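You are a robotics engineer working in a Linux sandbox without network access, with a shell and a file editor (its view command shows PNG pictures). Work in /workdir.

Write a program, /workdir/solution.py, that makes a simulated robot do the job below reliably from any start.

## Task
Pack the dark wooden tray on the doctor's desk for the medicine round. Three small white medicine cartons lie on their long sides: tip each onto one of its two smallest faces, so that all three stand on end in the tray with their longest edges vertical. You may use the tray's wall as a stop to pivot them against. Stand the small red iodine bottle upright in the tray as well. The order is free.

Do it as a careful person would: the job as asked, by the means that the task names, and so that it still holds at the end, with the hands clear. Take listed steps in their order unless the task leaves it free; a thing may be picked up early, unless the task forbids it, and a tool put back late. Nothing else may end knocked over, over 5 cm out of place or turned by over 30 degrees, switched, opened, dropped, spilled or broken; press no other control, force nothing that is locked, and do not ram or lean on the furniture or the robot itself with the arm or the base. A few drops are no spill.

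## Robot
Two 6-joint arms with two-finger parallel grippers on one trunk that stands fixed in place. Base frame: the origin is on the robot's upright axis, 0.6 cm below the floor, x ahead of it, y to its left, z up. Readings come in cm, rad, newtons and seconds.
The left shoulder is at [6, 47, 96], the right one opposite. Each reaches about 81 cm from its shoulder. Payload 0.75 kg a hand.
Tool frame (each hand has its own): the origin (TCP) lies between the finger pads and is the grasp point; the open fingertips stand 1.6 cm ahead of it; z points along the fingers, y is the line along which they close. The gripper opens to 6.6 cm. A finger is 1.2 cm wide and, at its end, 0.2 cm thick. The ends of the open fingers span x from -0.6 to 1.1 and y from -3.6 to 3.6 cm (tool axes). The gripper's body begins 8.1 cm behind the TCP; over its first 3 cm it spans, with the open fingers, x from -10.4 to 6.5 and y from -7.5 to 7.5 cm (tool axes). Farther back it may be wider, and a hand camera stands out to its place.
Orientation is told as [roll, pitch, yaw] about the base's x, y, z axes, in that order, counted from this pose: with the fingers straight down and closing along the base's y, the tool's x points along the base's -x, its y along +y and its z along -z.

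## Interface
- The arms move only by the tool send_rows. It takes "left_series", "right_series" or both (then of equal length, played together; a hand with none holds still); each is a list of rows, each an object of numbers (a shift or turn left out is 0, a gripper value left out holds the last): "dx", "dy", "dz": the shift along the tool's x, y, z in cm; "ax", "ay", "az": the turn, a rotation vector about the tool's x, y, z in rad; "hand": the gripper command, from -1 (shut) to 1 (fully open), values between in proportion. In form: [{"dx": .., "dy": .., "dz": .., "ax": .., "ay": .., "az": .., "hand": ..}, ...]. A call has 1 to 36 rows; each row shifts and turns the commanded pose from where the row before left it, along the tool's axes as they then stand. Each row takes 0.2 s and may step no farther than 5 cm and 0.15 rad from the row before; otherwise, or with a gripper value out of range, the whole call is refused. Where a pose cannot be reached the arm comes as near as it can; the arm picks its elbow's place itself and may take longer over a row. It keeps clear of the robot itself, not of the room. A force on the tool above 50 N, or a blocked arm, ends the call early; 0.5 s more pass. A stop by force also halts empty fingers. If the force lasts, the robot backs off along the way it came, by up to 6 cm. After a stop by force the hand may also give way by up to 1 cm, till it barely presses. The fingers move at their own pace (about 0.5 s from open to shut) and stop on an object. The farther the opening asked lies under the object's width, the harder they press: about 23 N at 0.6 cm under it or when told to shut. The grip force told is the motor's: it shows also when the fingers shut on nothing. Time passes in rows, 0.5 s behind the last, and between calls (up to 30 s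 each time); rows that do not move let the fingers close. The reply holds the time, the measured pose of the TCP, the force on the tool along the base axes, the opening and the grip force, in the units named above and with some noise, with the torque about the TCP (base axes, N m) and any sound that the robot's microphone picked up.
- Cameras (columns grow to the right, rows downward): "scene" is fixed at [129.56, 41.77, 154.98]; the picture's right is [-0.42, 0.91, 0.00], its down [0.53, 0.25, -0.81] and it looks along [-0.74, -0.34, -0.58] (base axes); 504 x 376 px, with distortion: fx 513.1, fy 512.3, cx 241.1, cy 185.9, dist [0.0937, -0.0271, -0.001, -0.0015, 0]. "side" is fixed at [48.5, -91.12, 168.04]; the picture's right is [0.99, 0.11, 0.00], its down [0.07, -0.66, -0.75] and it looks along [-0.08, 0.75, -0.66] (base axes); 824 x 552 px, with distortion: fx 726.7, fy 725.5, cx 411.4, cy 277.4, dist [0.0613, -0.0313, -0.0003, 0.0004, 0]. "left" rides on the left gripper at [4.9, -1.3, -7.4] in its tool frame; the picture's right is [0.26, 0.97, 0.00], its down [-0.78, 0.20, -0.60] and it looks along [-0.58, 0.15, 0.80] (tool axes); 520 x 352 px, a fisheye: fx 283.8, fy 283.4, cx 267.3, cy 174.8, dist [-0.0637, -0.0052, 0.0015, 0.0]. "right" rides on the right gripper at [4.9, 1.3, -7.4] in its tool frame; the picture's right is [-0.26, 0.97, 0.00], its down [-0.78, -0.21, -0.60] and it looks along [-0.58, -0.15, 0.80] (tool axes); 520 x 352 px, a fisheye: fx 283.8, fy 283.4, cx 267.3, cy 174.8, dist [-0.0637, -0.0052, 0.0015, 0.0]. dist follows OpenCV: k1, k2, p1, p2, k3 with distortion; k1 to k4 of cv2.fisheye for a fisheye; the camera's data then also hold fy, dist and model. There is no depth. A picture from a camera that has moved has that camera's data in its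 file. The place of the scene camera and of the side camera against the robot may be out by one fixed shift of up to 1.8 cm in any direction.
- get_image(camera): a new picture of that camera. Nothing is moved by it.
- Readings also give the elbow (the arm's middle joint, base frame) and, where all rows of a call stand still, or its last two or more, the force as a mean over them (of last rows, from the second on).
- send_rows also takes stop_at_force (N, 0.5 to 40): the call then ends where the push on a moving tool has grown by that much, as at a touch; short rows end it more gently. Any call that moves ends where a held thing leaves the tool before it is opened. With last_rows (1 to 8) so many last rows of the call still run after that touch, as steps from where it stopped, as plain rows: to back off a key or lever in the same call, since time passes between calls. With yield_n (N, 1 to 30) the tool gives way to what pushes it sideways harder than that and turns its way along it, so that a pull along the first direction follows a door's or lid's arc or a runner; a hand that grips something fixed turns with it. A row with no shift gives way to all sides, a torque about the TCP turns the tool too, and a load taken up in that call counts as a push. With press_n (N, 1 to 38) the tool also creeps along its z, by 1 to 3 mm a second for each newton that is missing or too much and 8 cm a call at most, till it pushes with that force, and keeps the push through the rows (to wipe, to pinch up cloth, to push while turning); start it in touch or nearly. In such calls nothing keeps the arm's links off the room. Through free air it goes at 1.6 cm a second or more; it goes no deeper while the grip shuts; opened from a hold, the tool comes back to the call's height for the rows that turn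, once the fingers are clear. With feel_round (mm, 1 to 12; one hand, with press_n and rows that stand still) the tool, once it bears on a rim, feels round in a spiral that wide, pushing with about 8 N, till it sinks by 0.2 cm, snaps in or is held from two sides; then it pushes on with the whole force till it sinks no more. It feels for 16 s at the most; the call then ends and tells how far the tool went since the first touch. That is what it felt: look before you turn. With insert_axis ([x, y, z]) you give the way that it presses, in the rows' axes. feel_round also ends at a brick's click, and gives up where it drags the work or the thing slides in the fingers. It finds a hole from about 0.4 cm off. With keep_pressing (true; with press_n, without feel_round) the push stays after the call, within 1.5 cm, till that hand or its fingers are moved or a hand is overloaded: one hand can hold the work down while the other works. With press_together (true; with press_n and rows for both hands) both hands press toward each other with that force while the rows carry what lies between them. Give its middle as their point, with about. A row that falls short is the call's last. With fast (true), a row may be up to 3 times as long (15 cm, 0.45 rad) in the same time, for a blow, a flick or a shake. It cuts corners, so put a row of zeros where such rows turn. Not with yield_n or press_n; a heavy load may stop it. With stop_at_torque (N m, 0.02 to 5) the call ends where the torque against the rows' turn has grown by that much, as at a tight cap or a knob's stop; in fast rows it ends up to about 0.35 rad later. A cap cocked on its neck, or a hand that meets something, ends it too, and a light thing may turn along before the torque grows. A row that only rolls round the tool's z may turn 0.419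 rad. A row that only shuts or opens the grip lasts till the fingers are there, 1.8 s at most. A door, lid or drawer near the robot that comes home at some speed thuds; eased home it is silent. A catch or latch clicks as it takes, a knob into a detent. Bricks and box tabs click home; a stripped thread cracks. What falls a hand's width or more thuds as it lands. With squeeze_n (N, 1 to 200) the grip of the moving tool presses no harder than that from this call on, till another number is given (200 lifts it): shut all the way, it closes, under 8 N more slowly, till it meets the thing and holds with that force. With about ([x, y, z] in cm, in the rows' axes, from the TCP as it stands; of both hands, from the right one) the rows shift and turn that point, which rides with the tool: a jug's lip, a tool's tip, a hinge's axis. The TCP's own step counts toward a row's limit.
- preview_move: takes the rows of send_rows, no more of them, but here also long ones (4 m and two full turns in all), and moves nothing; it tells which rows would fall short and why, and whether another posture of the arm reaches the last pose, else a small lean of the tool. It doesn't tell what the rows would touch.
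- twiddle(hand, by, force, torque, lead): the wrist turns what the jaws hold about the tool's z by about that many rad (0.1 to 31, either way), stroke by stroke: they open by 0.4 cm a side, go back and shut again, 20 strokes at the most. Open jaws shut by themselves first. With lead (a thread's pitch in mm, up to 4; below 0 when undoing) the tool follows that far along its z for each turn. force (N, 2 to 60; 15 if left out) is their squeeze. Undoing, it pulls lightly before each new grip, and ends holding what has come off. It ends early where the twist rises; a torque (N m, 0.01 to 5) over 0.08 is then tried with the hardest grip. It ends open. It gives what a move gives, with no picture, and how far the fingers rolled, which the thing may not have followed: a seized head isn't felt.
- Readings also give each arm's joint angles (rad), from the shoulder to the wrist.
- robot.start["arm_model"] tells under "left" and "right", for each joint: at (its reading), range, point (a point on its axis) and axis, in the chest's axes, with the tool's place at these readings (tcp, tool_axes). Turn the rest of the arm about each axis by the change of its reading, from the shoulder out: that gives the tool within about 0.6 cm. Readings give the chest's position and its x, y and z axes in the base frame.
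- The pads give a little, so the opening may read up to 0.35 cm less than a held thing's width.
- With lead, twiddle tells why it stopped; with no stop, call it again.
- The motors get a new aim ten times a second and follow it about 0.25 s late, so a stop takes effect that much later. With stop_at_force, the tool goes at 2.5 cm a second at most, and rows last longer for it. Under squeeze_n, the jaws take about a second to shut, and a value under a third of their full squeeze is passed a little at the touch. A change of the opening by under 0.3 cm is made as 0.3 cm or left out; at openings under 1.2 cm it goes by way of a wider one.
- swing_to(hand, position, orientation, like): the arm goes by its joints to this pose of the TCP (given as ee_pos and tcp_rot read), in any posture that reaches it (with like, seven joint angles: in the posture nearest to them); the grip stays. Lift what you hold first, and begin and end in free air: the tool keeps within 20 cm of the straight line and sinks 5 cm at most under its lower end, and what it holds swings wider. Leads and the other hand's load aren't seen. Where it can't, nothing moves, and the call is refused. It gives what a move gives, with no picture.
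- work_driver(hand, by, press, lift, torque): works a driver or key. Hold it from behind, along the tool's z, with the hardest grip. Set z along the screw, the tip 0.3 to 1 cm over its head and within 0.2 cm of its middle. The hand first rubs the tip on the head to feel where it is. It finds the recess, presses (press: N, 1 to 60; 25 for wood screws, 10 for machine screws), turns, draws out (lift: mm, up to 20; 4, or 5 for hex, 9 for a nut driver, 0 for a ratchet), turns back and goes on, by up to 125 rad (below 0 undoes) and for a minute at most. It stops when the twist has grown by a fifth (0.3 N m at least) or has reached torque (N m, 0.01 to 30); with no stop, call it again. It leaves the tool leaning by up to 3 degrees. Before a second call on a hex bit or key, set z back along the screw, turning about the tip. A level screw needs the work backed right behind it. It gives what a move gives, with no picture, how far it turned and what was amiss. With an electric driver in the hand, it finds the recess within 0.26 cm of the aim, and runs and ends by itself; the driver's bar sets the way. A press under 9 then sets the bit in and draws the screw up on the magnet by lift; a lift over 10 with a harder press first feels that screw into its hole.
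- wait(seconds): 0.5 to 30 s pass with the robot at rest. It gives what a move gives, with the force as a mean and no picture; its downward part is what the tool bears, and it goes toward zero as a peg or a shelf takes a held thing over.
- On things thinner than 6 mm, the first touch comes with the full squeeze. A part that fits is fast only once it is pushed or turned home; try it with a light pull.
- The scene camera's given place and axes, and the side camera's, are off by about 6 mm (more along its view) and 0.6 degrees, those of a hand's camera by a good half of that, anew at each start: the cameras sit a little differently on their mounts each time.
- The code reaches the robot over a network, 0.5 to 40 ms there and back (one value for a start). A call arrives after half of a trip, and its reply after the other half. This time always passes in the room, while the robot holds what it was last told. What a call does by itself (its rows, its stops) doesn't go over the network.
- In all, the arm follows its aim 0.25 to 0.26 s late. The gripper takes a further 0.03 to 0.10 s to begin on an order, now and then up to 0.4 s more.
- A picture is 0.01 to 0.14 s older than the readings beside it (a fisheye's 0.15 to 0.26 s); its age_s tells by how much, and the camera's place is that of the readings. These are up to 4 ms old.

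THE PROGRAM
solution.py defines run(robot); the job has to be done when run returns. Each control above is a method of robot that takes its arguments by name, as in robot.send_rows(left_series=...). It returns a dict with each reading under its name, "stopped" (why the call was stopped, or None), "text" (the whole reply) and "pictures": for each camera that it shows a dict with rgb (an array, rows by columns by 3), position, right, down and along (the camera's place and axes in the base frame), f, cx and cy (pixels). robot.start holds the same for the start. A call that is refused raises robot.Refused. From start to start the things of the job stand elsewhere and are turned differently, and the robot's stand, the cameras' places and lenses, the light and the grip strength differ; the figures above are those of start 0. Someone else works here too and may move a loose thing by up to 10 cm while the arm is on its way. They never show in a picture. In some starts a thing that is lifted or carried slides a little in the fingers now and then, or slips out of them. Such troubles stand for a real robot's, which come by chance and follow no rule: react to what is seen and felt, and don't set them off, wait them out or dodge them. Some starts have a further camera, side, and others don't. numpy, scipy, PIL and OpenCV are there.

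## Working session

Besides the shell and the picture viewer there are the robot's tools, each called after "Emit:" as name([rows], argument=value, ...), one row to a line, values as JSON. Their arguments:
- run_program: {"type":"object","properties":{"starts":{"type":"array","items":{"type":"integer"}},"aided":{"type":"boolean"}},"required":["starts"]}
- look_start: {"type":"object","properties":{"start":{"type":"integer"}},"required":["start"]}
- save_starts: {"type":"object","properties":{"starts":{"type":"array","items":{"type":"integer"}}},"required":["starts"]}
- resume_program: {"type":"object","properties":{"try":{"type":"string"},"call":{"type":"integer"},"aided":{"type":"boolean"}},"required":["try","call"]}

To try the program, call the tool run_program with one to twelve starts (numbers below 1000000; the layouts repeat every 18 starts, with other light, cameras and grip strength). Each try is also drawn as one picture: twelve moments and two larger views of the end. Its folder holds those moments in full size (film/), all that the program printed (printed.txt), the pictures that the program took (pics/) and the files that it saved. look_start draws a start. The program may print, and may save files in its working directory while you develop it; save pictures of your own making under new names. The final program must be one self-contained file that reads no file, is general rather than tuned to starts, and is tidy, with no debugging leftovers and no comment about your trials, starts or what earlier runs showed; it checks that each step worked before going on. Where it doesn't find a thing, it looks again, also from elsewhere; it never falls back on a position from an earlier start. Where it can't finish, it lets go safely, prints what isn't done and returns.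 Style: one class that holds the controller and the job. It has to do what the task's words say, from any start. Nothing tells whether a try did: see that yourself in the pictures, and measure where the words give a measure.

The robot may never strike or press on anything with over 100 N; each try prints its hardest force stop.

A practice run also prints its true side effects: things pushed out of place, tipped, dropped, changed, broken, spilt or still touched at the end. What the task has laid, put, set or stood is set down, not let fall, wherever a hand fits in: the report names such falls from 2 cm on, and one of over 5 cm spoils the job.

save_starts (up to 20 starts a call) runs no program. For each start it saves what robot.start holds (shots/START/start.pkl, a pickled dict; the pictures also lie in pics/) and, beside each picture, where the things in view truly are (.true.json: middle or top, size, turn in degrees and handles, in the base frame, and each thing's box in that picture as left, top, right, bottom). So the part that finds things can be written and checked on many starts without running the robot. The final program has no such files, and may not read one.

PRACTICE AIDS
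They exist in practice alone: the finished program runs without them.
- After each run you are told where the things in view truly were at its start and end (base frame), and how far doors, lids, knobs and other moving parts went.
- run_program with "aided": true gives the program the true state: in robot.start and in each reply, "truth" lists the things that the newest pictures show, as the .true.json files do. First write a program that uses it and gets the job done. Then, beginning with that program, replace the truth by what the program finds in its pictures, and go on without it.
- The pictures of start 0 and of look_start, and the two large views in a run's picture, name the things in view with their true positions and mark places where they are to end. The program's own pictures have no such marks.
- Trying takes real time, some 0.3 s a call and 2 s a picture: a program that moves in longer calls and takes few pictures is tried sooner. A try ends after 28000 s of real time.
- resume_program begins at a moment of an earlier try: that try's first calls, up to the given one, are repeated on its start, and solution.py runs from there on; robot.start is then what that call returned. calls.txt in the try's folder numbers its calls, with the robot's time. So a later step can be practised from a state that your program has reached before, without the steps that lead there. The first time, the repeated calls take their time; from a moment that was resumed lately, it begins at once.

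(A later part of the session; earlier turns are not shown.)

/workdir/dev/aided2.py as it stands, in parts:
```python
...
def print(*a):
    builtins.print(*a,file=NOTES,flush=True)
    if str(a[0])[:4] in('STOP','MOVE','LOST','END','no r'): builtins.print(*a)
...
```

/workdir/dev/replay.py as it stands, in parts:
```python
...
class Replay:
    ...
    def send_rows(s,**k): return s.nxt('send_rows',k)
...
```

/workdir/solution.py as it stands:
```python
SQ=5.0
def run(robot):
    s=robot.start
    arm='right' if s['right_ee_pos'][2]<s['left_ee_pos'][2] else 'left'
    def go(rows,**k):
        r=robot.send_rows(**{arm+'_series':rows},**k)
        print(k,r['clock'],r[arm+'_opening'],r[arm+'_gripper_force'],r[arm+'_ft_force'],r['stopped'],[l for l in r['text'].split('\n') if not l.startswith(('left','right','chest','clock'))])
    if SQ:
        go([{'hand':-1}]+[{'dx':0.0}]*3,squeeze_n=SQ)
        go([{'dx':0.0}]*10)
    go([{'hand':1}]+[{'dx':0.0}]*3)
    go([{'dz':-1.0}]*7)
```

Emit:
resume_program(try="022_start84", call=58)

```text
start 84: the program ran to its end; ended at 128 s after 4 calls; force stops 0; side effects: none; picture: runs/024_start84/film.png
truly, at the start (base frame, cm): medicine box middle [32.4, -12.3, 77.2], turned 64.0 degrees; wooden tray middle [49.8, -2.0, 77.9], turned -91.0 degrees; medicine box middle [27.9, -1.4, 77.2], turned -162.0 degrees; medicine box middle [28.2, 7.1, 77.2], turned 108.0 degrees; iodine bottle middle [29.6, 18.1, 79.0], turned -51.0 degrees; wooden tray top [49.8, -2.0, 76.0], turned -91.0 degrees; mouse mat middle [51.1, -1.4, 74.9], turned -161.0 degrees; keyboard three key middle [65.4, 12.1, 76.4], slid to -0.0 (shut 0.0, open 0.2); keyboard six key middle [65.3, 10.0, 76.5], slid to -0.0 (shut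 0.0, open 0.2); keyboard nine key middle [65.2, 7.9, 76.6], slid to -0.0 (shut 0.0, open 0.2); keyboard two key middle [67.5, 12.0, 76.4], slid to -0.0 (shut 0.0, open 0.2); keyboard five key middle [67.4, 9.9, 76.5], slid to -0.0 (shut 0.0, open 0.2); keyboard eight key middle [67.3, 7.8, 76.6], slid to -0.0 (shut 0.0, open 0.2); pen middle [67.6, 19.9, 75.2], turned 179.0 degrees; keyboard zero key middle [69.6, 14.0, 76.3], slid to -0.0 (shut 0.0, open 0.2); keyboard one key middle [69.6, 11.9, 76.4], slid to -0.0 (shut 0.0, open 0.2)
truly, at the end (base frame, cm): medicine box middle [26.2, -17.2, 77.2], turned 62.0 degrees; wooden tray middle [49.8, -2.0, 77.9], turned -91.0 degrees; medicine box middle [27.9, -1.4, 77.2], turned -162.0 degrees; medicine box middle [28.1, 7.0, 77.2], turned 108.0 degrees; iodine bottle middle [29.6, 18.1, 79.0], turned -51.0 degrees; wooden tray top [49.8, -2.0, 76.0], turned -91.0 degrees; mouse mat middle [51.1, -1.4, 74.9], turned -161.0 degrees; desk upper drawer middle [40.9, 7.1, 60.0], slid to 0.0 (shut 0.0, open 33.0); keyboard nine key middle [65.2, 7.9, 76.6], slid to -0.0 (shut 0.0, open 0.2); keyboard six key middle [65.3, 10.0, 76.5], slid to -0.0 (shut 0.0, open 0.2); keyboard three key middle [65.4, 12.1, 76.4], slid to -0.0 (shut 0.0, open 0.2); keyboard eight key middle [67.3, 7.8, 76.6], slid to -0.0 (shut 0.0, open 0.2); keyboard five key middle [67.4, 9.9, 76.5], slid to -0.0 (shut 0.0, open 0.2); keyboard two key middle [67.5, 12.0, 76.4], slid to -0.0 (shut 0.0, open 0.2); keyboard seven key middle [69.4, 7.7, 76.6], slid to -0.0 (shut 0.0, open 0.2); keyboard four key middle [69.5, 9.8, 76.5], slid to -0.0 (shut 0.0, open 0.2)
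truly, parts that move: keyboard three key slides from 0 (shut) to 2 (open) mm: -0 at the start, -0 to -0 on the way, -0 at the end; keyboard six key slides from 0 (shut) to 2 (open) mm: -0 at the start, -0 to -0 on the way, -0 at the end; keyboard nine key slides from 0 (shut) to 2 (open) mm: -0 at the start, -0 to -0 on the way, -0 at the end; keyboard two key slides from 0 (shut) to 2 (open) mm: -0 at the start, -0 to -0 on the way, -0 at the end; keyboard five key slides from 0 (shut) to 2 (open) mm: -0 at the start, -0 to -0 on the way, -0 at the end; keyboard eight key slides from 0 (shut) to 2 (open) mm: -0 at the start, -0 to -0 on the way, -0 at the end; keyboard zero key slides from 0 (shut) to 2 (open) mm: -0 at the start, -0 to -0 on the way, -0 at the end; keyboard one key slides from 0 (shut) to 2 (open) mm: -0 at the start, -0 to -0 on the way, -0 at the end
{'squeeze_n': 5.0} 122.0 2.81 3.5 [-0.3, -1.9, 5.7] None []
{} 124.5 2.81 4.0 [-0.7, -1.5, 5.2] None []
{} 126.0 6.59 0.0 [2.4, 5.0, 4.3] None []
{} 127.9 6.59 0.0 [9.8, 17.2, -8.2] None []
```

```bash
cd /workdir/dev; cat > sq2.py <<'E'
def run(robot):
    s=robot.start
    arm='right' if s['right_ee_pos'][2]<s['left_ee_pos'][2] else 'left'
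    def go(rows,**k):
        r=robot.send_rows(**{arm+'_series':rows},**k); h=[l for l in r['text'].split('\n') if not l.startswith(('left','right','chest','clock'))]
        print(*k.values(),r['clock'],r[arm+'_opening'],r[arm+'_gripper_force'],*h,end=' | ')
        return h
    for f in [2,2,2.5,3,3.5,4,4.5,5,5.5,6,6.5,7,7.5,8,9,10,11,12,14,16,18,20,23]:
        if go([{'hand':-1}]+[{'dx':0.0}]*2,squeeze_n=f): break
    go([{'hand':1}]+[{'dx':0.0}]*3)
    go([{'dz':-1.0}]*7)
E
cp sq2.py ../solution.py; python - <<'E'
for s in (84,90,87,89,99,104,82,83,85,88,91,92):
    L=[l.split() for l in open(f'../runs/022_start{s}/calls.txt')]
    k=''.join(l[3][0] for l in L)
    import re
    print(s,[m.start()+1 for m in re.finditer('(?=ssgssgs)',k)])
E
```

```text
84 [58, 111, 167, 219]
90 [63, 140, 192, 244]
87 [31, 86, 137, 191, 242, 344]
89 [32, 86, 139, 195]
99 [33, 89, 139, 190]
104 [35, 86, 142, 196]
82 [33, 107, 161, 214]
83 [33, 88, 140, 192]
85 [32, 87, 140, 191]
88 [33, 84, 133, 190]
91 [34, 88, 146, 202, 241, 292]
92 [32, 85, 137, 196]
```

Emit:
resume_program(try="022_start84", call=58)

```text
start 84: the program ran to its end; ended at 126 s after 3 calls; force stops 0; side effects: sample box broken; picture: runs/025_start84/film.png
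truly, at the start (base frame, cm): medicine box middle [32.4, -12.3, 77.2], turned 64.0 degrees; wooden tray middle [49.8, -2.0, 77.9], turned -91.0 degrees; medicine box middle [27.9, -1.4, 77.2], turned -162.0 degrees; medicine box middle [28.2, 7.1, 77.2], turned 108.0 degrees; iodine bottle middle [29.6, 18.1, 79.0], turned -51.0 degrees; wooden tray top [49.8, -2.0, 76.0], turned -91.0 degrees; mouse mat middle [51.1, -1.4, 74.9], turned -161.0 degrees; keyboard three key middle [65.4, 12.1, 76.4], slid to -0.0 (shut 0.0, open 0.2); keyboard six key middle [65.3, 10.0, 76.5], slid to -0.0 (shut 0.0, open 0.2); keyboard nine key middle [65.2, 7.9, 76.6], slid to -0.0 (shut 0.0, open 0.2); keyboard two key middle [67.5, 12.0, 76.4], slid to -0.0 (shut 0.0, open 0.2); keyboard five key middle [67.4, 9.9, 76.5], slid to -0.0 (shut 0.0, open 0.2); keyboard eight key middle [67.3, 7.8, 76.6], slid to -0.0 (shut 0.0, open 0.2); pen middle [67.6, 19.9, 75.2], turned 179.0 degrees; keyboard zero key middle [69.6, 14.0, 76.3], slid to -0.0 (shut 0.0, open 0.2); keyboard one key middle [69.6, 11.9, 76.4], slid to -0.0 (shut 0.0, open 0.2)
truly, at the end (base frame, cm): medicine box middle [26.2, -17.2, 77.2], turned 62.0 degrees; wooden tray middle [49.8, -2.0, 77.9], turned -91.0 degrees; medicine box middle [27.9, -1.4, 77.2], turned -162.0 degrees; medicine box middle [28.1, 7.1, 77.2], turned 108.0 degrees; iodine bottle middle [29.6, 18.1, 79.0], turned -51.0 degrees; wooden tray top [49.8, -2.0, 76.0], turned -91.0 degrees; mouse mat middle [51.1, -1.4, 74.9], turned -161.0 degrees; desk upper drawer middle [40.9, 7.1, 60.0], slid to 0.0 (shut 0.0, open 33.0); keyboard nine key middle [65.2, 7.9, 76.6], slid to -0.0 (shut 0.0, open 0.2); keyboard six key middle [65.3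, 10.0, 76.5], slid to -0.0 (shut 0.0, open 0.2); keyboard three key middle [65.4, 12.1, 76.4], slid to -0.0 (shut 0.0, open 0.2); keyboard eight key middle [67.3, 7.8, 76.6], slid to -0.0 (shut 0.0, open 0.2); keyboard five key middle [67.4, 9.9, 76.5], slid to -0.0 (shut 0.0, open 0.2); keyboard two key middle [67.5, 12.0, 76.4], slid to -0.0 (shut 0.0, open 0.2); keyboard seven key middle [69.4, 7.7, 76.6], slid to -0.0 (shut 0.0, open 0.2); keyboard four key middle [69.5, 9.8, 76.5], slid to -0.0 (shut 0.0, open 0.2)
truly, parts that move: keyboard three key slides from 0 (shut) to 2 (open) mm: -0 at the start, -0 to -0 on the way, -0 at the end; keyboard six key slides from 0 (shut) to 2 (open) mm: -0 at the start, -0 to -0 on the way, -0 at the end; keyboard nine key slides from 0 (shut) to 2 (open) mm: -0 at the start, -0 to -0 on the way, -0 at the end; keyboard two key slides from 0 (shut) to 2 (open) mm: -0 at the start, -0 to -0 on the way, -0 at the end; keyboard five key slides from 0 (shut) to 2 (open) mm: -0 at the start, -0 to -0 on the way, -0 at the end; keyboard eight key slides from 0 (shut) to 2 (open) mm: -0 at the start, -0 to -0 on the way, -0 at the end; keyboard zero key slides from 0 (shut) to 2 (open) mm: -0 at the start, -0 to -0 on the way, -0 at the end; keyboard one key slides from 0 (shut) to 2 (open) mm: -0 at the start, -0 to -0 on the way, -0 at the end
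2 122.2 2.43 0.3 heard: crack | 124.2 6.57 0.1 | 126.1 6.57 0.0 |
```

```bash
cd /workdir/dev; cat > sq3.py <<'E'
import numpy as np
def run(robot):
    s=robot.start
    arm='right' if s['right_ee_pos'][2]<s['left_ee_pos'][2] else 'left'
    def go(o,show=True,**k):
        r=robot.send_rows(**{arm+'_series':[{'hand':o/3.3-1}]+[{'dx':0.0}]*3},**k); h=[l for l in r['text'].split('\n') if not l.startswith(('left','right','chest','clock'))]
        if show:
            R=[r]+[robot.send_rows(**{arm+'_series':[{'dx':0.0}]}) for _ in range(3)]
            print(o,*k.values(),[x[arm+'_opening'] for x in R],[x[arm+'_gripper_force'] for x in R],*h)
        return h
    for o in [3.6,3.1,3.0,2.95,2.9,2.85,2.8,2.75,2.7,2.65,2.6,2.5,2.4,2.3,2.0,0]:
        if go(o): break
        go(3.6,False)
    go(6.6,False)
    robot.send_rows(**{arm+'_series':[{'dz':-1.0}]*7})
E
cp sq3.py ../solution.py
```

```text
(no output)
```

Emit:
resume_program(try="022_start84", call=58)

```text
start 84: the program ran to its end; ended at 158 s after 36 calls; force stops 0; side effects: none; picture: runs/026_start84/film.png
truly, at the start (base frame, cm): medicine box middle [32.4, -12.3, 77.2], turned 64.0 degrees; wooden tray middle [49.8, -2.0, 77.9], turned -91.0 degrees; medicine box middle [27.9, -1.4, 77.2], turned -162.0 degrees; medicine box middle [28.2, 7.1, 77.2], turned 108.0 degrees; iodine bottle middle [29.6, 18.1, 79.0], turned -51.0 degrees; wooden tray top [49.8, -2.0, 76.0], turned -91.0 degrees; mouse mat middle [51.1, -1.4, 74.9], turned -161.0 degrees; keyboard three key middle [65.4, 12.1, 76.4], slid to -0.0 (shut 0.0, open 0.2); keyboard six key middle [65.3, 10.0, 76.5], slid to -0.0 (shut 0.0, open 0.2); keyboard nine key middle [65.2, 7.9, 76.6], slid to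 -0.0 (shut 0.0, open 0.2); keyboard two key middle [67.5, 12.0, 76.4], slid to -0.0 (shut 0.0, open 0.2); keyboard five key middle [67.4, 9.9, 76.5], slid to -0.0 (shut 0.0, open 0.2); keyboard eight key middle [67.3, 7.8, 76.6], slid to -0.0 (shut 0.0, open 0.2); pen middle [67.6, 19.9, 75.2], turned 179.0 degrees; keyboard zero key middle [69.6, 14.0, 76.3], slid to -0.0 (shut 0.0, open 0.2); keyboard one key middle [69.6, 11.9, 76.4], slid to -0.0 (shut 0.0, open 0.2)
truly, at the end (base frame, cm): medicine box middle [26.2, -17.2, 77.2], turned 62.0 degrees; wooden tray middle [49.8, -2.0, 77.9], turned -91.0 degrees; medicine box middle [27.9, -1.4, 77.2], turned -162.0 degrees; medicine box middle [28.0, 7.1, 77.2], turned 108.0 degrees; iodine bottle middle [29.6, 18.1, 79.0], turned -51.0 degrees; wooden tray top [49.8, -2.0, 76.0], turned -91.0 degrees; mouse mat middle [51.1, -1.4, 74.9], turned -161.0 degrees; desk upper drawer middle [40.9, 7.1, 60.0], slid to 0.0 (shut 0.0, open 33.0); keyboard nine key middle [65.2, 7.9, 76.6], slid to -0.0 (shut 0.0, open 0.2); keyboard six key middle [65.3, 10.0, 76.5], slid to -0.0 (shut 0.0, open 0.2); keyboard three key middle [65.4, 12.1, 76.4], slid to -0.0 (shut 0.0, open 0.2); keyboard eight key middle [67.3, 7.8, 76.6], slid to -0.0 (shut 0.0, open 0.2); keyboard five key middle [67.4, 9.9, 76.5], slid to -0.0 (shut 0.0, open 0.2); keyboard two key middle [67.5, 12.0, 76.4], slid to -0.0 (shut 0.0, open 0.2); keyboard seven key middle [69.4, 7.7, 76.6], slid to -0.0 (shut 0.0, open 0.2); keyboard four key middle [69.5, 9.8, 76.5], slid to -0.0 (shut 0.0, open 0.2)
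truly, parts that move: keyboard three key slides from 0 (shut) to 2 (open) mm: -0 at the start, -0 to -0 on the way, -0 at the end; keyboard six key slides from 0 (shut) to 2 (open) mm: -0 at the start, -0 to -0 on the way, -0 at the end; keyboard nine key slides from 0 (shut) to 2 (open) mm: -0 at the start, -0 to -0 on the way, -0 at the end; keyboard two key slides from 0 (shut) to 2 (open) mm: -0 at the start, -0 to -0 on the way, -0 at the end; keyboard five key slides from 0 (shut) to 2 (open) mm: -0 at the start, -0 to -0 on the way, -0 at the end; keyboard eight key slides from 0 (shut) to 2 (open) mm: -0 at the start, -0 to -0 on the way, -0 at the end; keyboard zero key slides from 0 (shut) to 2 (open) mm: -0 at the start, -0 to -0 on the way, -0 at the end; keyboard one key slides from 0 (shut) to 2 (open) mm: -0 at the start, -0 to -0 on the way, -0 at the end
3.6 [3.59, 3.59, 3.59, 3.59] [0.0, 0.1, 0.0, 0.1]
3.1 [3.1, 3.1, 3.1, 3.1] [0.1, 0.0, 0.0, 0.0]
3.0 [3.0, 3.0, 3.0, 3.0] [0.3, 0.7, 0.3, 0.2]
2.95 [2.94, 2.94, 2.94, 2.94] [1.4, 1.9, 1.7, 1.3]
2.9 [2.93, 2.93, 2.93, 2.93] [2.3, 2.5, 2.9, 2.5]
2.85 [2.91, 2.91, 2.91, 2.91] [2.6, 3.3, 2.8, 3.3]
2.8 [2.75, 2.75, 2.75, 2.75] [3.3, 3.9, 4.0, 4.5] stopped in row 3 (right hand): the held thing left the tool; the commanded pose is now the measured one
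```

Emit:
resume_program(try="022_start90", call=63)

```text
start 90: the program ran to its end; ended at 156 s after 36 calls; force stops 0; side effects: sample box broken; picture: runs/027_start90/film.png
truly, at the start (base frame, cm): medicine box middle [41.1, -18.9, 77.1], turned 51.0 degrees; wooden tray middle [59.0, 1.8, 77.8], turned -87.0 degrees; medicine box middle [38.2, -5.0, 77.1], turned 57.0 degrees; medicine box middle [41.1, 5.0, 77.1], turned 63.0 degrees; iodine bottle middle [36.0, 12.6, 78.8], turned -72.0 degrees; wooden tray top [59.0, 1.8, 75.9], turned -87.0 degrees; mouse mat middle [60.3, 2.5, 74.7], turned -157.0 degrees
truly, at the end (base frame, cm): medicine box middle [41.1, -18.9, 77.1], turned 51.0 degrees; wooden tray middle [59.0, 1.8, 77.8], turned -87.0 degrees; medicine box middle [38.2, -5.0, 77.1], turned 57.0 degrees; medicine box middle [41.3, 4.9, 77.1], turned 64.0 degrees; iodine bottle middle [36.0, 12.6, 78.8], turned -72.0 degrees; wooden tray top [59.0, 1.8, 75.9], turned -87.0 degrees; mouse mat middle [60.3, 2.5, 74.7], turned -157.0 degrees; desk upper drawer middle [49.6, 10.3, 59.9], slid to 0.0 (shut 0.0, open 33.0); keyboard nine key middle [73.7, 12.7, 76.4], slid to -0.0 (shut 0.0, open 0.2); keyboard six key middle [73.7, 14.8, 76.3], slid to -0.0 (shut 0.0, open 0.2); keyboard three key middle [73.6, 16.9, 76.2], slid to -0.0 (shut 0.0, open 0.2); keyboard eight key middle [75.8, 12.8, 76.4], slid to -0.0 (shut 0.0, open 0.2); keyboard five key middle [75.8, 14.9, 76.3], slid to -0.0 (shut 0.0, open 0.2); keyboard two key middle [75.7, 17.0, 76.2], slid to -0.0 (shut 0.0, open 0.2); keyboard seven key middle [77.9, 12.8, 76.4], slid to -0.0 (shut 0.0, open 0.2); keyboard four key middle [77.9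, 14.9, 76.3], slid to -0.0 (shut 0.0, open 0.2)
truly, parts that move: desk upper drawer slides from 0 (shut) to 330 (open) mm: 0 at the start, 0 to 0 on the way, 0 at the end; keyboard nine key slides from 0 (shut) to 2 (open) mm: -0 at the start, -0 to -0 on the way, -0 at the end; keyboard six key slides from 0 (shut) to 2 (open) mm: -0 at the start, -0 to -0 on the way, -0 at the end; keyboard three key slides from 0 (shut) to 2 (open) mm: -0 at the start, -0 to -0 on the way, -0 at the end; keyboard eight key slides from 0 (shut) to 2 (open) mm: -0 at the start, -0 to -0 on the way, -0 at the end; keyboard five key slides from 0 (shut) to 2 (open) mm: -0 at the start, -0 to -0 on the way, -0 at the end; keyboard two key slides from 0 (shut) to 2 (open) mm: -0 at the start, -0 to -0 on the way, -0 at the end; keyboard seven key slides from 0 (shut) to 2 (open) mm: -0 at the start, -0 to -0 on the way, -0 at the end
3.6 [3.6, 3.6, 3.6, 3.6] [0.0, 0.2, 0.1, 0.1]
3.1 [3.12, 3.12, 3.12, 3.12] [0.1, 0.0, 0.2, 0.1]
3.0 [3.0, 3.0, 3.0, 3.0] [0.4, 0.1, 0.0, 0.5]
2.95 [2.96, 2.96, 2.96, 2.96] [1.7, 0.9, 1.3, 1.2]
2.9 [2.92, 2.92, 2.92, 2.92] [2.3, 2.3, 2.8, 2.2]
2.85 [2.92, 2.92, 2.92, 2.92] [3.3, 2.2, 2.8, 3.0]
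2.8 [2.84, 2.84, 2.84, 2.84] [0.0, 0.1, 0.1, 0.0] heard: crack stopped in row 4 (left hand): the held thing left the tool; the commanded pose is now the measured one
```

Emit:
resume_program(try="022_start89", call=32)

```text
start 89: the program ran to its end; ended at 148 s after 82 calls; force stops 0; side effects: none; picture: runs/028_start89/film.png
truly, at the start (base frame, cm): medicine box middle [37.0, -20.2, 77.2], turned 131.0 degrees; wooden tray middle [56.4, 0.2, 77.9], turned -93.0 degrees; medicine box middle [35.5, -8.2, 77.2], turned 168.0 degrees; medicine box middle [36.1, 7.3, 77.2], turned 109.0 degrees; iodine bottle middle [33.2, 22.6, 79.0], turned 18.0 degrees; wooden tray top [56.4, 0.2, 76.1], turned -93.0 degrees; mouse mat middle [57.8, 0.7, 74.9], turned -163.0 degrees; desk upper drawer middle [47.9, 9.6, 60.0], slid to 0.0 (shut 0.0, open 33.0); keyboard three key middle [72.6, 13.6, 76.4], slid to -0.0 (shut 0.0, open 0.2); keyboard six key middle [72.4, 11.6, 76.5], slid to -0.0 (shut 0.0, open 0.2); keyboard nine key middle [72.2, 9.5, 76.6], slid to -0.0 (shut 0.0, open 0.2); keyboard two key middle [74.7, 13.5, 76.4], slid to -0.0 (shut 0.0, open 0.2); keyboard five key middle [74.5, 11.4, 76.5], slid to -0.0 (shut 0.0, open 0.2); keyboard eight key middle [74.3, 9.3, 76.6], slid to -0.0 (shut 0.0, open 0.2); pen middle [75.2, 21.3, 75.2], turned 177.0 degrees
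truly, at the end (base frame, cm): medicine box middle [37.0, -20.2, 77.2], turned 131.0 degrees; wooden tray middle [56.4, 0.2, 77.9], turned -93.0 degrees; medicine box middle [35.6, -8.1, 77.2], turned 169.0 degrees; medicine box middle [36.1, 7.3, 77.2], turned 109.0 degrees; iodine bottle middle [33.2, 22.6, 79.0], turned 18.0 degrees; wooden tray top [56.4, 0.2, 76.1], turned -93.0 degrees; mouse mat middle [57.8, 0.7, 74.9], turned -163.0 degrees; desk upper drawer middle [47.9, 9.6, 60.0], slid to 0.0 (shut 0.0, open 33.0); keyboard nine key middle [72.2, 9.5, 76.6], slid to -0.0 (shut 0.0, open 0.2); keyboard six key middle [72.4, 11.6, 76.5], slid to -0.0 (shut 0.0, open 0.2); keyboard eight key middle [74.3, 9.3, 76.6], slid to -0.0 (shut 0.0, open 0.2); keyboard three key middle [72.6, 13.6, 76.4], slid to -0.0 (shut 0.0, open 0.2); keyboard five key middle [74.5, 11.4, 76.5], slid to -0.0 (shut 0.0, open 0.2); keyboard seven key middle [76.4, 9.1, 76.6], slid to -0.0 (shut 0.0, open 0.2); keyboard two key middle [74.7, 13.5, 76.4], slid to -0.0 (shut 0.0, open 0.2); keyboard four key middle [76.6, 11.2, 76.5], slid to -0.0 (shut 0.0, open 0.2)
truly, parts that move: desk upper drawer slides from 0 (shut) to 330 (open) mm: 0 at the start, 0 to 0 on the way, 0 at the end; keyboard three key slides from 0 (shut) to 2 (open) mm: -0 at the start, -0 to -0 on the way, -0 at the end; keyboard six key slides from 0 (shut) to 2 (open) mm: -0 at the start, -0 to -0 on the way, -0 at the end; keyboard nine key slides from 0 (shut) to 2 (open) mm: -0 at the start, -0 to -0 on the way, -0 at the end; keyboard two key slides from 0 (shut) to 2 (open) mm: -0 at the start, -0 to -0 on the way, -0 at the end; keyboard five key slides from 0 (shut) to 2 (open) mm: -0 at the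 start, -0 to -0 on the way, -0 at the end; keyboard eight key slides from 0 (shut) to 2 (open) mm: -0 at the start, -0 to -0 on the way, -0 at the end; keyboard seven key slides from 0 (shut) to 2 (open) mm: -0 at the start, -0 to -0 on the way, -0 at the end
3.6 [3.6, 3.6, 3.6, 3.6] [0.0, 0.0, 0.1, 0.1]
3.1 [3.1, 3.1, 3.1, 3.1] [0.1, 0.0, 0.0, 0.0]
3.0 [3.0, 3.0, 3.0, 3.0] [0.3, 0.5, 0.3, 0.0]
2.95 [2.98, 2.98, 2.98, 2.98] [1.8, 2.1, 1.7, 2.1]
2.9 [2.98, 2.98, 2.98, 2.98] [2.2, 2.2, 2.2, 2.4]
2.85 [2.96, 2.96, 2.96, 2.96] [3.1, 2.3, 3.1, 2.4]
2.8 [2.96, 2.96, 2.96, 2.96] [4.1, 4.2, 4.4, 4.1]
2.75 [2.94, 2.94, 2.94, 2.94] [5.9, 5.8, 7.3, 6.6]
2.7 [2.94, 2.94, 2.94, 2.94] [6.8, 7.2, 6.0, 6.6]
2.65 [2.92, 2.92, 2.92, 2.92] [8.2, 8.5, 9.0, 8.5]
2.6 [2.92, 2.92, 2.92, 2.92] [10.0, 10.6, 10.1, 10.5]
2.5 [2.9, 2.9, 2.9, 2.9] [12.8, 13.1, 12.8, 12.5]
2.4 [2.9, 2.9, 2.9, 2.9] [13.2, 12.7, 12.9, 13.0]
2.3 [2.88, 2.88, 2.88, 2.88] [18.7, 19.1, 18.9, 19.2]
2.0 [2.88, 2.88, 2.88, 2.88] [19.5, 19.6, 19.9, 20.4]
0 [2.88, 2.88, 2.88, 2.88] [22.7, 21.6, 22.5, 21.9]
```

```bash
cd /workdir/dev; cat > sq4.py <<'E'
import numpy as np
def run(robot):
    s=robot.start
    arm='right' if s['right_ee_pos'][2]<s['left_ee_pos'][2] else 'left'
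    def go(o,show=True,**k):
        r=robot.send_rows(**{arm+'_series':[{'hand':o/3.3-1}]+[{'dx':0.0}]*3},**k); h=[l for l in r['text'].split('\n') if not l.startswith(('left','right','chest','clock'))]
        if show:
            R=[r]+[robot.send_rows(**{arm+'_series':[{'dx':0.0}]}) for _ in range(5)]
            print(o,*k.values(),R[0][arm+'_opening'],R[-1][arm+'_opening'],np.mean([x[arm+'_gripper_force'] for x in R]).round(1),*h,end=' | ')
        return 'crack' in r['text']
    go(3.3); go(2.95)
    for f in [2,2.5,3,3.5,4,4.5,5,5.5,6,6.5,7,8,9,10,11,12,13,14,16,18,20,23,30]:
        if go(0,squeeze_n=f): break
    go(6.6,False)
    robot.send_rows(**{arm+'_series':[{'dz':-1.0}]*7})
E
cp sq4.py ../solution.py; grep -h -m1 "  shut 2" ../runs/020_start65/notes.txt ../runs/021_start73/notes.txt ../runs/021_start76/notes.txt ../runs/016_start26/notes.txt ../runs/021_start74/notes.txt; grep "  shut" ../runs/015_start44/notes.txt
```

```text
[32]   shut 2.72
[33]   shut 2.88
[34]   shut 2.88
[80]   shut 2.89
[36]   shut 2.92
[30]   shut 3.78
[77]   shut 2.91
[130]   shut 2.91
[182]   shut 2.83
```

Emit:
resume_program(try="022_start84", call=58)

```text
start 84: the program ran to its end; ended at 143 s after 26 calls; force stops 0; side effects: sample box broken; picture: runs/029_start84/film.png
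truly, at the start (base frame, cm): medicine box middle [32.4, -12.3, 77.2], turned 64.0 degrees; wooden tray middle [49.8, -2.0, 77.9], turned -91.0 degrees; medicine box middle [27.9, -1.4, 77.2], turned -162.0 degrees; medicine box middle [28.2, 7.1, 77.2], turned 108.0 degrees; iodine bottle middle [29.6, 18.1, 79.0], turned -51.0 degrees; wooden tray top [49.8, -2.0, 76.0], turned -91.0 degrees; mouse mat middle [51.1, -1.4, 74.9], turned -161.0 degrees; keyboard three key middle [65.4, 12.1, 76.4], slid to -0.0 (shut 0.0, open 0.2); keyboard six key middle [65.3, 10.0, 76.5], slid to -0.0 (shut 0.0, open 0.2); keyboard nine key middle [65.2, 7.9, 76.6], slid to -0.0 (shut 0.0, open 0.2); keyboard two key middle [67.5, 12.0, 76.4], slid to -0.0 (shut 0.0, open 0.2); keyboard five key middle [67.4, 9.9, 76.5], slid to -0.0 (shut 0.0, open 0.2); keyboard eight key middle [67.3, 7.8, 76.6], slid to -0.0 (shut 0.0, open 0.2); pen middle [67.6, 19.9, 75.2], turned 179.0 degrees; keyboard zero key middle [69.6, 14.0, 76.3], slid to -0.0 (shut 0.0, open 0.2); keyboard one key middle [69.6, 11.9, 76.4], slid to -0.0 (shut 0.0, open 0.2)
truly, at the end (base frame, cm): medicine box middle [26.2, -17.2, 77.2], turned 62.0 degrees; wooden tray middle [49.8, -2.0, 77.9], turned -91.0 degrees; medicine box middle [27.9, -1.4, 77.2], turned -162.0 degrees; medicine box middle [28.0, 7.1, 77.2], turned 108.0 degrees; iodine bottle middle [29.6, 18.1, 79.0], turned -51.0 degrees; wooden tray top [49.8, -2.0, 76.0], turned -91.0 degrees; mouse mat middle [51.1, -1.4, 74.9], turned -161.0 degrees; desk upper drawer middle [40.9, 7.1, 60.0], slid to 0.0 (shut 0.0, open 33.0); keyboard nine key middle [65.2, 7.9, 76.6], slid to -0.0 (shut 0.0, open 0.2); keyboard six key middle [65.3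, 10.0, 76.5], slid to -0.0 (shut 0.0, open 0.2); keyboard three key middle [65.4, 12.1, 76.4], slid to -0.0 (shut 0.0, open 0.2); keyboard eight key middle [67.3, 7.8, 76.6], slid to -0.0 (shut 0.0, open 0.2); keyboard five key middle [67.4, 9.9, 76.5], slid to -0.0 (shut 0.0, open 0.2); keyboard two key middle [67.5, 12.0, 76.4], slid to -0.0 (shut 0.0, open 0.2); keyboard seven key middle [69.4, 7.7, 76.6], slid to -0.0 (shut 0.0, open 0.2); keyboard four key middle [69.5, 9.8, 76.5], slid to -0.0 (shut 0.0, open 0.2)
truly, parts that move: keyboard three key slides from 0 (shut) to 2 (open) mm: -0 at the start, -0 to -0 on the way, -0 at the end; keyboard six key slides from 0 (shut) to 2 (open) mm: -0 at the start, -0 to -0 on the way, -0 at the end; keyboard nine key slides from 0 (shut) to 2 (open) mm: -0 at the start, -0 to -0 on the way, -0 at the end; keyboard two key slides from 0 (shut) to 2 (open) mm: -0 at the start, -0 to -0 on the way, -0 at the end; keyboard five key slides from 0 (shut) to 2 (open) mm: -0 at the start, -0 to -0 on the way, -0 at the end; keyboard eight key slides from 0 (shut) to 2 (open) mm: -0 at the start, -0 to -0 on the way, -0 at the end; keyboard zero key slides from 0 (shut) to 2 (open) mm: -0 at the start, -0 to -0 on the way, -0 at the end; keyboard one key slides from 0 (shut) to 2 (open) mm: -0 at the start, -0 to -0 on the way, -0 at the end
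3.3 3.31 3.31 0.1 | 2.95 2.94 2.94 1.5 | 0 2 2.94 2.94 1.5 | 0 2.5 2.19 2.05 3.4 heard: crack |
```

Emit:
resume_program(try="022_start90", call=63)

```text
start 90: the program ran to its end; ended at 191 s after 86 calls; force stops 0; side effects: sample box broken; picture: runs/030_start90/film.png
truly, at the start (base frame, cm): medicine box middle [41.1, -18.9, 77.1], turned 51.0 degrees; wooden tray middle [59.0, 1.8, 77.8], turned -87.0 degrees; medicine box middle [38.2, -5.0, 77.1], turned 57.0 degrees; medicine box middle [41.1, 5.0, 77.1], turned 63.0 degrees; iodine bottle middle [36.0, 12.6, 78.8], turned -72.0 degrees; wooden tray top [59.0, 1.8, 75.9], turned -87.0 degrees; mouse mat middle [60.3, 2.5, 74.7], turned -157.0 degrees
truly, at the end (base frame, cm): medicine box middle [41.1, -18.9, 77.1], turned 51.0 degrees; wooden tray middle [59.0, 1.8, 77.8], turned -87.0 degrees; medicine box middle [38.2, -5.0, 77.1], turned 57.0 degrees; medicine box middle [41.2, 5.0, 77.1], turned 63.0 degrees; iodine bottle middle [36.0, 12.6, 78.8], turned -72.0 degrees; wooden tray top [59.0, 1.8, 75.9], turned -87.0 degrees; mouse mat middle [60.3, 2.5, 74.7], turned -157.0 degrees; desk upper drawer middle [49.6, 10.3, 59.9], slid to 0.0 (shut 0.0, open 33.0); keyboard nine key middle [73.7, 12.7, 76.4], slid to -0.0 (shut 0.0, open 0.2); keyboard six key middle [73.7, 14.8, 76.3], slid to -0.0 (shut 0.0, open 0.2); keyboard three key middle [73.6, 16.9, 76.2], slid to -0.0 (shut 0.0, open 0.2); keyboard eight key middle [75.8, 12.8, 76.4], slid to -0.0 (shut 0.0, open 0.2); keyboard five key middle [75.8, 14.9, 76.3], slid to -0.0 (shut 0.0, open 0.2); keyboard two key middle [75.7, 17.0, 76.2], slid to -0.0 (shut 0.0, open 0.2); keyboard seven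 key middle [77.9, 12.8, 76.4], slid to -0.0 (shut 0.0, open 0.2); keyboard four key middle [77.9, 14.9, 76.3], slid to -0.0 (shut 0.0, open 0.2)
truly, parts that move: desk upper drawer slides from 0 (shut) to 330 (open) mm: 0 at the start, 0 to 0 on the way, 0 at the end; keyboard nine key slides from 0 (shut) to 2 (open) mm: -0 at the start, -0 to -0 on the way, -0 at the end; keyboard six key slides from 0 (shut) to 2 (open) mm: -0 at the start, -0 to -0 on the way, -0 at the end; keyboard three key slides from 0 (shut) to 2 (open) mm: -0 at the start, -0 to -0 on the way, -0 at the end; keyboard eight key slides from 0 (shut) to 2 (open) mm: -0 at the start, -0 to -0 on the way, -0 at the end; keyboard five key slides from 0 (shut) to 2 (open) mm: -0 at the start, -0 to -0 on the way, -0 at the end; keyboard two key slides from 0 (shut) to 2 (open) mm: -0 at the start, -0 to -0 on the way, -0 at the end; keyboard seven key slides from 0 (shut) to 2 (open) mm: -0 at the start, -0 to -0 on the way, -0 at the end
3.3 3.28 3.28 0.1 | 2.95 2.84 2.84 3.8 | 0 2 2.84 2.84 3.7 | 0 2.5 2.84 2.84 3.8 | 0 3 2.84 2.84 3.9 | 0 3.5 2.84 2.84 4.0 | 0 4 2.84 2.84 3.6 | 0 4.5 2.84 2.84 4.0 | 0 5 2.84 2.84 3.8 | 0 5.5 2.84 2.84 4.0 | 0 6 2.84 2.84 3.9 | 0 6.5 2.68 2.68 4.3 | 0 7 2.64 2.64 5.0 | 0 8 2.48 2.48 5.8 heard: crack |
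```

```bash
cd /workdir/dev; cat > sq5.py <<'E'
import numpy as np
def run(robot):
    s=robot.start
    arm='right' if s['right_ee_pos'][2]<s['left_ee_pos'][2] else 'left'
    def go(o,show=True,**k):
        r=robot.send_rows(**{arm+'_series':[{'hand':o/3.3-1}]+[{'dx':0.0}]*3},**k); h=[l[:30] for l in r['text'].split('\n') if not l.startswith(('left','right','chest','clock'))]
        if show:
            R=[r]+[robot.send_rows(**{arm+'_series':[{'dx':0.0}]}) for _ in range(3)]
            print(f"{R[-1][arm+'_opening']}/{np.mean([x[arm+'_gripper_force'] for x in R]):.1f}",*h,end=' ')
        return 'crack' in r['text']
    try:
      for a,b,k in CASES:
        print('\n',a,b,k,end=': ')
        for _ in range(N):
            go(a,False,**k)
            if go(b): return
    finally:
        go(6.6,False)
        robot.send_rows(**{arm+'_series':[{'dz':-1.0}]*7})
E
(echo "N=6;CASES=[(3.6,2.95,{}),(3.3,2.95,{}),(3.6,2.9,{}),(3.25,2.9,{}),(5,2.9,{}),(3.6,2.85,{}),(3.2,2.85,{}),(3.6,2.8,{}),(3.15,2.8,{})]"; cat sq5.py) > ../solution.py
```

```text
(no output)
```

Emit:
resume_program(try="022_start89", call=32)

```text
start 89: the program ran to its end; ended at 353 s after 272 calls; force stops 0; side effects: none; picture: runs/031_start89/film.png
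truly, at the start (base frame, cm): medicine box middle [37.0, -20.2, 77.2], turned 131.0 degrees; wooden tray middle [56.4, 0.2, 77.9], turned -93.0 degrees; medicine box middle [35.5, -8.2, 77.2], turned 168.0 degrees; medicine box middle [36.1, 7.3, 77.2], turned 109.0 degrees; iodine bottle middle [33.2, 22.6, 79.0], turned 18.0 degrees; wooden tray top [56.4, 0.2, 76.1], turned -93.0 degrees; mouse mat middle [57.8, 0.7, 74.9], turned -163.0 degrees; desk upper drawer middle [47.9, 9.6, 60.0], slid to 0.0 (shut 0.0, open 33.0); keyboard three key middle [72.6, 13.6, 76.4], slid to -0.0 (shut 0.0, open 0.2); keyboard six key middle [72.4, 11.6, 76.5], slid to -0.0 (shut 0.0, open 0.2); keyboard nine key middle [72.2, 9.5, 76.6], slid to -0.0 (shut 0.0, open 0.2); keyboard two key middle [74.7, 13.5, 76.4], slid to -0.0 (shut 0.0, open 0.2); keyboard five key middle [74.5, 11.4, 76.5], slid to -0.0 (shut 0.0, open 0.2); keyboard eight key middle [74.3, 9.3, 76.6], slid to -0.0 (shut 0.0, open 0.2); pen middle [75.2, 21.3, 75.2], turned 177.0 degrees
truly, at the end (base frame, cm): medicine box middle [37.0, -20.2, 77.2], turned 131.0 degrees; wooden tray middle [56.4, 0.2, 77.9], turned -93.0 degrees; medicine box middle [35.5, -8.0, 77.2], turned 169.0 degrees; medicine box middle [36.1, 7.3, 77.2], turned 109.0 degrees; iodine bottle middle [33.2, 22.6, 79.0], turned 18.0 degrees; wooden tray top [56.4, 0.2, 76.1], turned -93.0 degrees; mouse mat middle [57.8, 0.7, 74.9], turned -163.0 degrees; desk upper drawer middle [47.9, 9.6, 60.0], slid to 0.0 (shut 0.0, open 33.0); keyboard nine key middle [72.2, 9.5, 76.6], slid to -0.0 (shut 0.0, open 0.2); keyboard six key middle [72.4, 11.6, 76.5], slid to -0.0 (shut 0.0, open 0.2); keyboard eight key middle [74.3,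 9.3, 76.6], slid to -0.0 (shut 0.0, open 0.2); keyboard three key middle [72.6, 13.6, 76.4], slid to -0.0 (shut 0.0, open 0.2); keyboard five key middle [74.5, 11.4, 76.5], slid to -0.0 (shut 0.0, open 0.2); keyboard seven key middle [76.4, 9.1, 76.6], slid to -0.0 (shut 0.0, open 0.2); keyboard two key middle [74.7, 13.5, 76.4], slid to -0.0 (shut 0.0, open 0.2); keyboard four key middle [76.6, 11.2, 76.5], slid to -0.0 (shut 0.0, open 0.2)
truly, parts that move: desk upper drawer slides from 0 (shut) to 330 (open) mm: 0 at the start, 0 to 0 on the way, 0 at the end; keyboard three key slides from 0 (shut) to 2 (open) mm: -0 at the start, -0 to -0 on the way, -0 at the end; keyboard six key slides from 0 (shut) to 2 (open) mm: -0 at the start, -0 to -0 on the way, -0 at the end; keyboard nine key slides from 0 (shut) to 2 (open) mm: -0 at the start, -0 to -0 on the way, -0 at the end; keyboard two key slides from 0 (shut) to 2 (open) mm: -0 at the start, -0 to -0 on the way, -0 at the end; keyboard five key slides from 0 (shut) to 2 (open) mm: -0 at the start, -0 to -0 on the way, -0 at the end; keyboard eight key slides from 0 (shut) to 2 (open) mm: -0 at the start, -0 to -0 on the way, -0 at the end; desk lower drawer slides from 0 (shut) to 330 (open) mm: 0 at the start, 0 to 0 on the way, 0 at the end

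 3.6 2.95 {}: 2.88/19.8 3.0/0.5 2.88/20.0 3.0/0.7 2.88/20.1 3.0/0.8 
 3.3 2.95 {}: 2.88/19.9 3.0/0.7 2.88/19.7 3.0/0.6 2.88/19.5 3.0/0.6 
 3.6 2.9 {}: 2.98/1.8 2.98/2.2 2.98/2.2 2.98/2.1 2.98/2.2 2.98/2.1 
 3.25 2.9 {}: 2.98/2.2 2.98/2.3 2.98/2.0 2.98/2.2 2.98/2.1 2.98/2.2 
 5 2.9 {}: 2.98/2.4 2.98/2.1 2.98/2.2 2.98/2.1 2.98/2.0 2.98/2.0 
 3.6 2.85 {}: 2.96/3.0 2.96/2.7 2.96/2.5 2.96/2.7 2.96/2.7 2.96/2.6 
 3.2 2.85 {}: 2.96/2.5 2.98/3.0 2.96/4.5 2.98/2.5 2.96/4.6 2.98/2.7 
 3.6 2.8 {}: 2.96/4.0 2.96/4.4 2.96/4.3 2.96/4.3 2.96/4.4 2.96/4.6 
 3.15 2.8 {}: 2.96/4.3 2.96/4.3 2.96/4.5 2.96/4.5 2.96/4.0 2.96/4.3
```

Emit:
resume_program(try="022_start90", call=63)

```text
start 90: the program ran to its end; ended at 196 s after 77 calls; force stops 0; side effects: sample box broken; picture: runs/032_start90/film.png
truly, at the start (base frame, cm): medicine box middle [41.1, -18.9, 77.1], turned 51.0 degrees; wooden tray middle [59.0, 1.8, 77.8], turned -87.0 degrees; medicine box middle [38.2, -5.0, 77.1], turned 57.0 degrees; medicine box middle [41.1, 5.0, 77.1], turned 63.0 degrees; iodine bottle middle [36.0, 12.6, 78.8], turned -72.0 degrees; wooden tray top [59.0, 1.8, 75.9], turned -87.0 degrees; mouse mat middle [60.3, 2.5, 74.7], turned -157.0 degrees
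truly, at the end (base frame, cm): medicine box middle [41.1, -18.9, 77.1], turned 51.0 degrees; wooden tray middle [59.0, 1.8, 77.8], turned -87.0 degrees; medicine box middle [38.2, -5.0, 77.1], turned 57.0 degrees; medicine box middle [41.2, 4.9, 77.1], turned 64.0 degrees; iodine bottle middle [36.0, 12.6, 78.8], turned -72.0 degrees; wooden tray top [59.0, 1.8, 75.9], turned -87.0 degrees; mouse mat middle [60.3, 2.5, 74.7], turned -157.0 degrees; desk upper drawer middle [49.6, 10.3, 59.9], slid to 0.0 (shut 0.0, open 33.0); keyboard nine key middle [73.7, 12.7, 76.4], slid to -0.0 (shut 0.0, open 0.2); keyboard six key middle [73.7, 14.8, 76.3], slid to -0.0 (shut 0.0, open 0.2); keyboard three key middle [73.6, 16.9, 76.2], slid to -0.0 (shut 0.0, open 0.2); keyboard eight key middle [75.8, 12.8, 76.4], slid to -0.0 (shut 0.0, open 0.2); keyboard five key middle [75.8, 14.9, 76.3], slid to -0.0 (shut 0.0, open 0.2); keyboard two key middle [75.7, 17.0, 76.2], slid to -0.0 (shut 0.0, open 0.2); keyboard seven key middle [77.9, 12.8, 76.4], slid to -0.0 (shut 0.0, open 0.2); keyboard four key middle [77.9, 14.9, 76.3], slid to -0.0 (shut 0.0, open 0.2)
truly, parts that move: desk upper drawer slides from 0 (shut) to 330 (open) mm: 0 at the start, 0 to 0 on the way, 0 at the end; keyboard nine key slides from 0 (shut) to 2 (open) mm: -0 at the start, -0 to -0 on the way, -0 at the end; keyboard six key slides from 0 (shut) to 2 (open) mm: -0 at the start, -0 to -0 on the way, -0 at the end; keyboard three key slides from 0 (shut) to 2 (open) mm: -0 at the start, -0 to -0 on the way, -0 at the end; keyboard eight key slides from 0 (shut) to 2 (open) mm: -0 at the start, -0 to -0 on the way, -0 at the end; keyboard five key slides from 0 (shut) to 2 (open) mm: -0 at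 the start, -0 to -0 on the way, -0 at the end; keyboard two key slides from 0 (shut) to 2 (open) mm: -0 at the start, -0 to -0 on the way, -0 at the end; keyboard seven key slides from 0 (shut) to 2 (open) mm: -0 at the start, -0 to -0 on the way, -0 at the end

 3.6 2.95 {}: 2.84/3.7 2.92/0.4 2.96/0.2 2.96/0.2 2.96/0.3 2.96/0.1 
 3.3 2.95 {}: 2.96/0.1 2.96/0.1 2.96/0.1 2.96/0.0 2.96/0.1 2.96/0.0 
 3.6 2.9 {}: 2.88/1.4 2.92/0.8 2.88/0.1 heard: crack
```

```bash
cd /workdir/dev; (echo "N=5;CASES=[(6.6,0,{'squeeze_n':f}) for f in (4,3.5,4.5,5,3,5.5,6,6.5,7,2.5,2)]"; cat sq5.py) > ../solution.py
```

```text
(no output)
```

Emit:
resume_program(try="022_start90", call=63)

```text
start 90: the program ran to its end; ended at 235 s after 77 calls; force stops 0; side effects: sample box broken; picture: runs/033_start90/film.png
truly, at the start (base frame, cm): medicine box middle [41.1, -18.9, 77.1], turned 51.0 degrees; wooden tray middle [59.0, 1.8, 77.8], turned -87.0 degrees; medicine box middle [38.2, -5.0, 77.1], turned 57.0 degrees; medicine box middle [41.1, 5.0, 77.1], turned 63.0 degrees; iodine bottle middle [36.0, 12.6, 78.8], turned -72.0 degrees; wooden tray top [59.0, 1.8, 75.9], turned -87.0 degrees; mouse mat middle [60.3, 2.5, 74.7], turned -157.0 degrees
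truly, at the end (base frame, cm): medicine box middle [41.1, -18.9, 77.1], turned 51.0 degrees; wooden tray middle [59.0, 1.8, 77.8], turned -87.0 degrees; medicine box middle [38.2, -5.0, 77.1], turned 57.0 degrees; medicine box middle [41.2, 5.0, 77.1], turned 64.0 degrees; iodine bottle middle [36.0, 12.7, 78.8], turned -71.0 degrees; wooden tray top [59.0, 1.8, 75.9], turned -87.0 degrees; mouse mat middle [60.3, 2.5, 74.7], turned -157.0 degrees; desk upper drawer middle [49.6, 10.3, 59.9], slid to 0.0 (shut 0.0, open 33.0); keyboard nine key middle [73.7, 12.7, 76.4], slid to -0.0 (shut 0.0, open 0.2); keyboard six key middle [73.7, 14.8, 76.3], slid to -0.0 (shut 0.0, open 0.2); keyboard three key middle [73.6, 16.9, 76.2], slid to -0.0 (shut 0.0, open 0.2); keyboard eight key middle [75.8, 12.8, 76.4], slid to -0.0 (shut 0.0, open 0.2); keyboard five key middle [75.8, 14.9, 76.3], slid to -0.0 (shut 0.0, open 0.2); keyboard two key middle [75.7, 17.0, 76.2], slid to -0.0 (shut 0.0, open 0.2); keyboard seven key middle [77.9, 12.8, 76.4], slid to -0.0 (shut 0.0, open 0.2); keyboard four key middle [77.9, 14.9, 76.3], slid to -0.0 (shut 0.0, open 0.2)
truly, parts that move: desk upper drawer slides from 0 (shut) to 330 (open) mm: 0 at the start, 0 to 0 on the way, 0 at the end; keyboard nine key slides from 0 (shut) to 2 (open) mm: -0 at the start, -0 to -0 on the way, -0 at the end; keyboard six key slides from 0 (shut) to 2 (open) mm: -0 at the start, -0 to -0 on the way, -0 at the end; keyboard three key slides from 0 (shut) to 2 (open) mm: -0 at the start, -0 to -0 on the way, -0 at the end; keyboard eight key slides from 0 (shut) to 2 (open) mm: -0 at the start, -0 to -0 on the way, -0 at the end; keyboard five key slides from 0 (shut) to 2 (open) mm: -0 at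 the start, -0 to -0 on the way, -0 at the end; keyboard two key slides from 0 (shut) to 2 (open) mm: -0 at the start, -0 to -0 on the way, -0 at the end; keyboard seven key slides from 0 (shut) to 2 (open) mm: -0 at the start, -0 to -0 on the way, -0 at the end

 6.6 0 {'squeeze_n': 4}: 2.84/3.6 2.8/4.0 2.8/3.6 2.8/3.4 2.8/3.6 
 6.6 0 {'squeeze_n': 3.5}: 2.8/3.6 2.8/3.9 2.8/3.5 2.8/3.6 2.8/3.8 
 6.6 0 {'squeeze_n': 4.5}: 2.8/3.5 2.8/3.9 2.8/4.0 2.8/3.4 2.48/2.9 heard: crack
```

Emit:
resume_program(try="022_start84", call=58)

```text
start 84: the program ran to its end; ended at 146 s after 17 calls; force stops 0; side effects: sample box broken; picture: runs/034_start84/film.png
truly, at the start (base frame, cm): medicine box middle [32.4, -12.3, 77.2], turned 64.0 degrees; wooden tray middle [49.8, -2.0, 77.9], turned -91.0 degrees; medicine box middle [27.9, -1.4, 77.2], turned -162.0 degrees; medicine box middle [28.2, 7.1, 77.2], turned 108.0 degrees; iodine bottle middle [29.6, 18.1, 79.0], turned -51.0 degrees; wooden tray top [49.8, -2.0, 76.0], turned -91.0 degrees; mouse mat middle [51.1, -1.4, 74.9], turned -161.0 degrees; keyboard three key middle [65.4, 12.1, 76.4], slid to -0.0 (shut 0.0, open 0.2); keyboard six key middle [65.3, 10.0, 76.5], slid to -0.0 (shut 0.0, open 0.2); keyboard nine key middle [65.2, 7.9, 76.6], slid to -0.0 (shut 0.0, open 0.2); keyboard two key middle [67.5, 12.0, 76.4], slid to -0.0 (shut 0.0, open 0.2); keyboard five key middle [67.4, 9.9, 76.5], slid to -0.0 (shut 0.0, open 0.2); keyboard eight key middle [67.3, 7.8, 76.6], slid to -0.0 (shut 0.0, open 0.2); pen middle [67.6, 19.9, 75.2], turned 179.0 degrees; keyboard zero key middle [69.6, 14.0, 76.3], slid to -0.0 (shut 0.0, open 0.2); keyboard one key middle [69.6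, 11.9, 76.4], slid to -0.0 (shut 0.0, open 0.2)
truly, at the end (base frame, cm): medicine box middle [26.2, -17.2, 77.2], turned 62.0 degrees; wooden tray middle [49.8, -2.0, 77.9], turned -91.0 degrees; medicine box middle [27.9, -1.4, 77.2], turned -162.0 degrees; medicine box middle [28.0, 7.3, 77.2], turned 108.0 degrees; iodine bottle middle [29.6, 18.1, 79.0], turned -51.0 degrees; wooden tray top [49.8, -2.0, 76.0], turned -91.0 degrees; mouse mat middle [51.1, -1.4, 74.9], turned -161.0 degrees; desk upper drawer middle [40.9, 7.1, 60.0], slid to 0.0 (shut 0.0, open 33.0); keyboard nine key middle [65.2, 7.9, 76.6], slid to -0.0 (shut 0.0, open 0.2); keyboard six key middle [65.3, 10.0, 76.5], slid to -0.0 (shut 0.0, open 0.2); keyboard three key middle [65.4, 12.1, 76.4], slid to -0.0 (shut 0.0, open 0.2); keyboard eight key middle [67.3, 7.8, 76.6], slid to -0.0 (shut 0.0, open 0.2); keyboard five key middle [67.4, 9.9, 76.5], slid to -0.0 (shut 0.0, open 0.2); keyboard two key middle [67.5, 12.0, 76.4], slid to -0.0 (shut 0.0, open 0.2); keyboard seven key middle [69.4, 7.7, 76.6], slid to -0.0 (shut 0.0, open 0.2); keyboard four key middle [69.5, 9.8, 76.5], slid to -0.0 (shut 0.0, open 0.2)
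truly, parts that move: keyboard three key slides from 0 (shut) to 2 (open) mm: -0 at the start, -0 to -0 on the way, -0 at the end; keyboard six key slides from 0 (shut) to 2 (open) mm: -0 at the start, -0 to -0 on the way, -0 at the end; keyboard nine key slides from 0 (shut) to 2 (open) mm: -0 at the start, -0 to -0 on the way, -0 at the end; keyboard two key slides from 0 (shut) to 2 (open) mm: -0 at the start, -0 to -0 on the way, -0 at the end; keyboard five key slides from 0 (shut) to 2 (open) mm: -0 at the start, -0 to -0 on the way, -0 at the end; keyboard eight key slides from 0 (shut) to 2 (open) mm: -0 at the start, -0 to -0 on the way, -0 at the end; keyboard zero key slides from 0 (shut) to 2 (open) mm: -0 at the start, -0 to -0 on the way, -0 at the end; keyboard one key slides from 0 (shut) to 2 (open) mm: -0 at the start, -0 to -0 on the way, -0 at the end

 6.6 0 {'squeeze_n': 4}: 2.81/3.7 2.81/3.6 2.22/2.4 heard: crack
```

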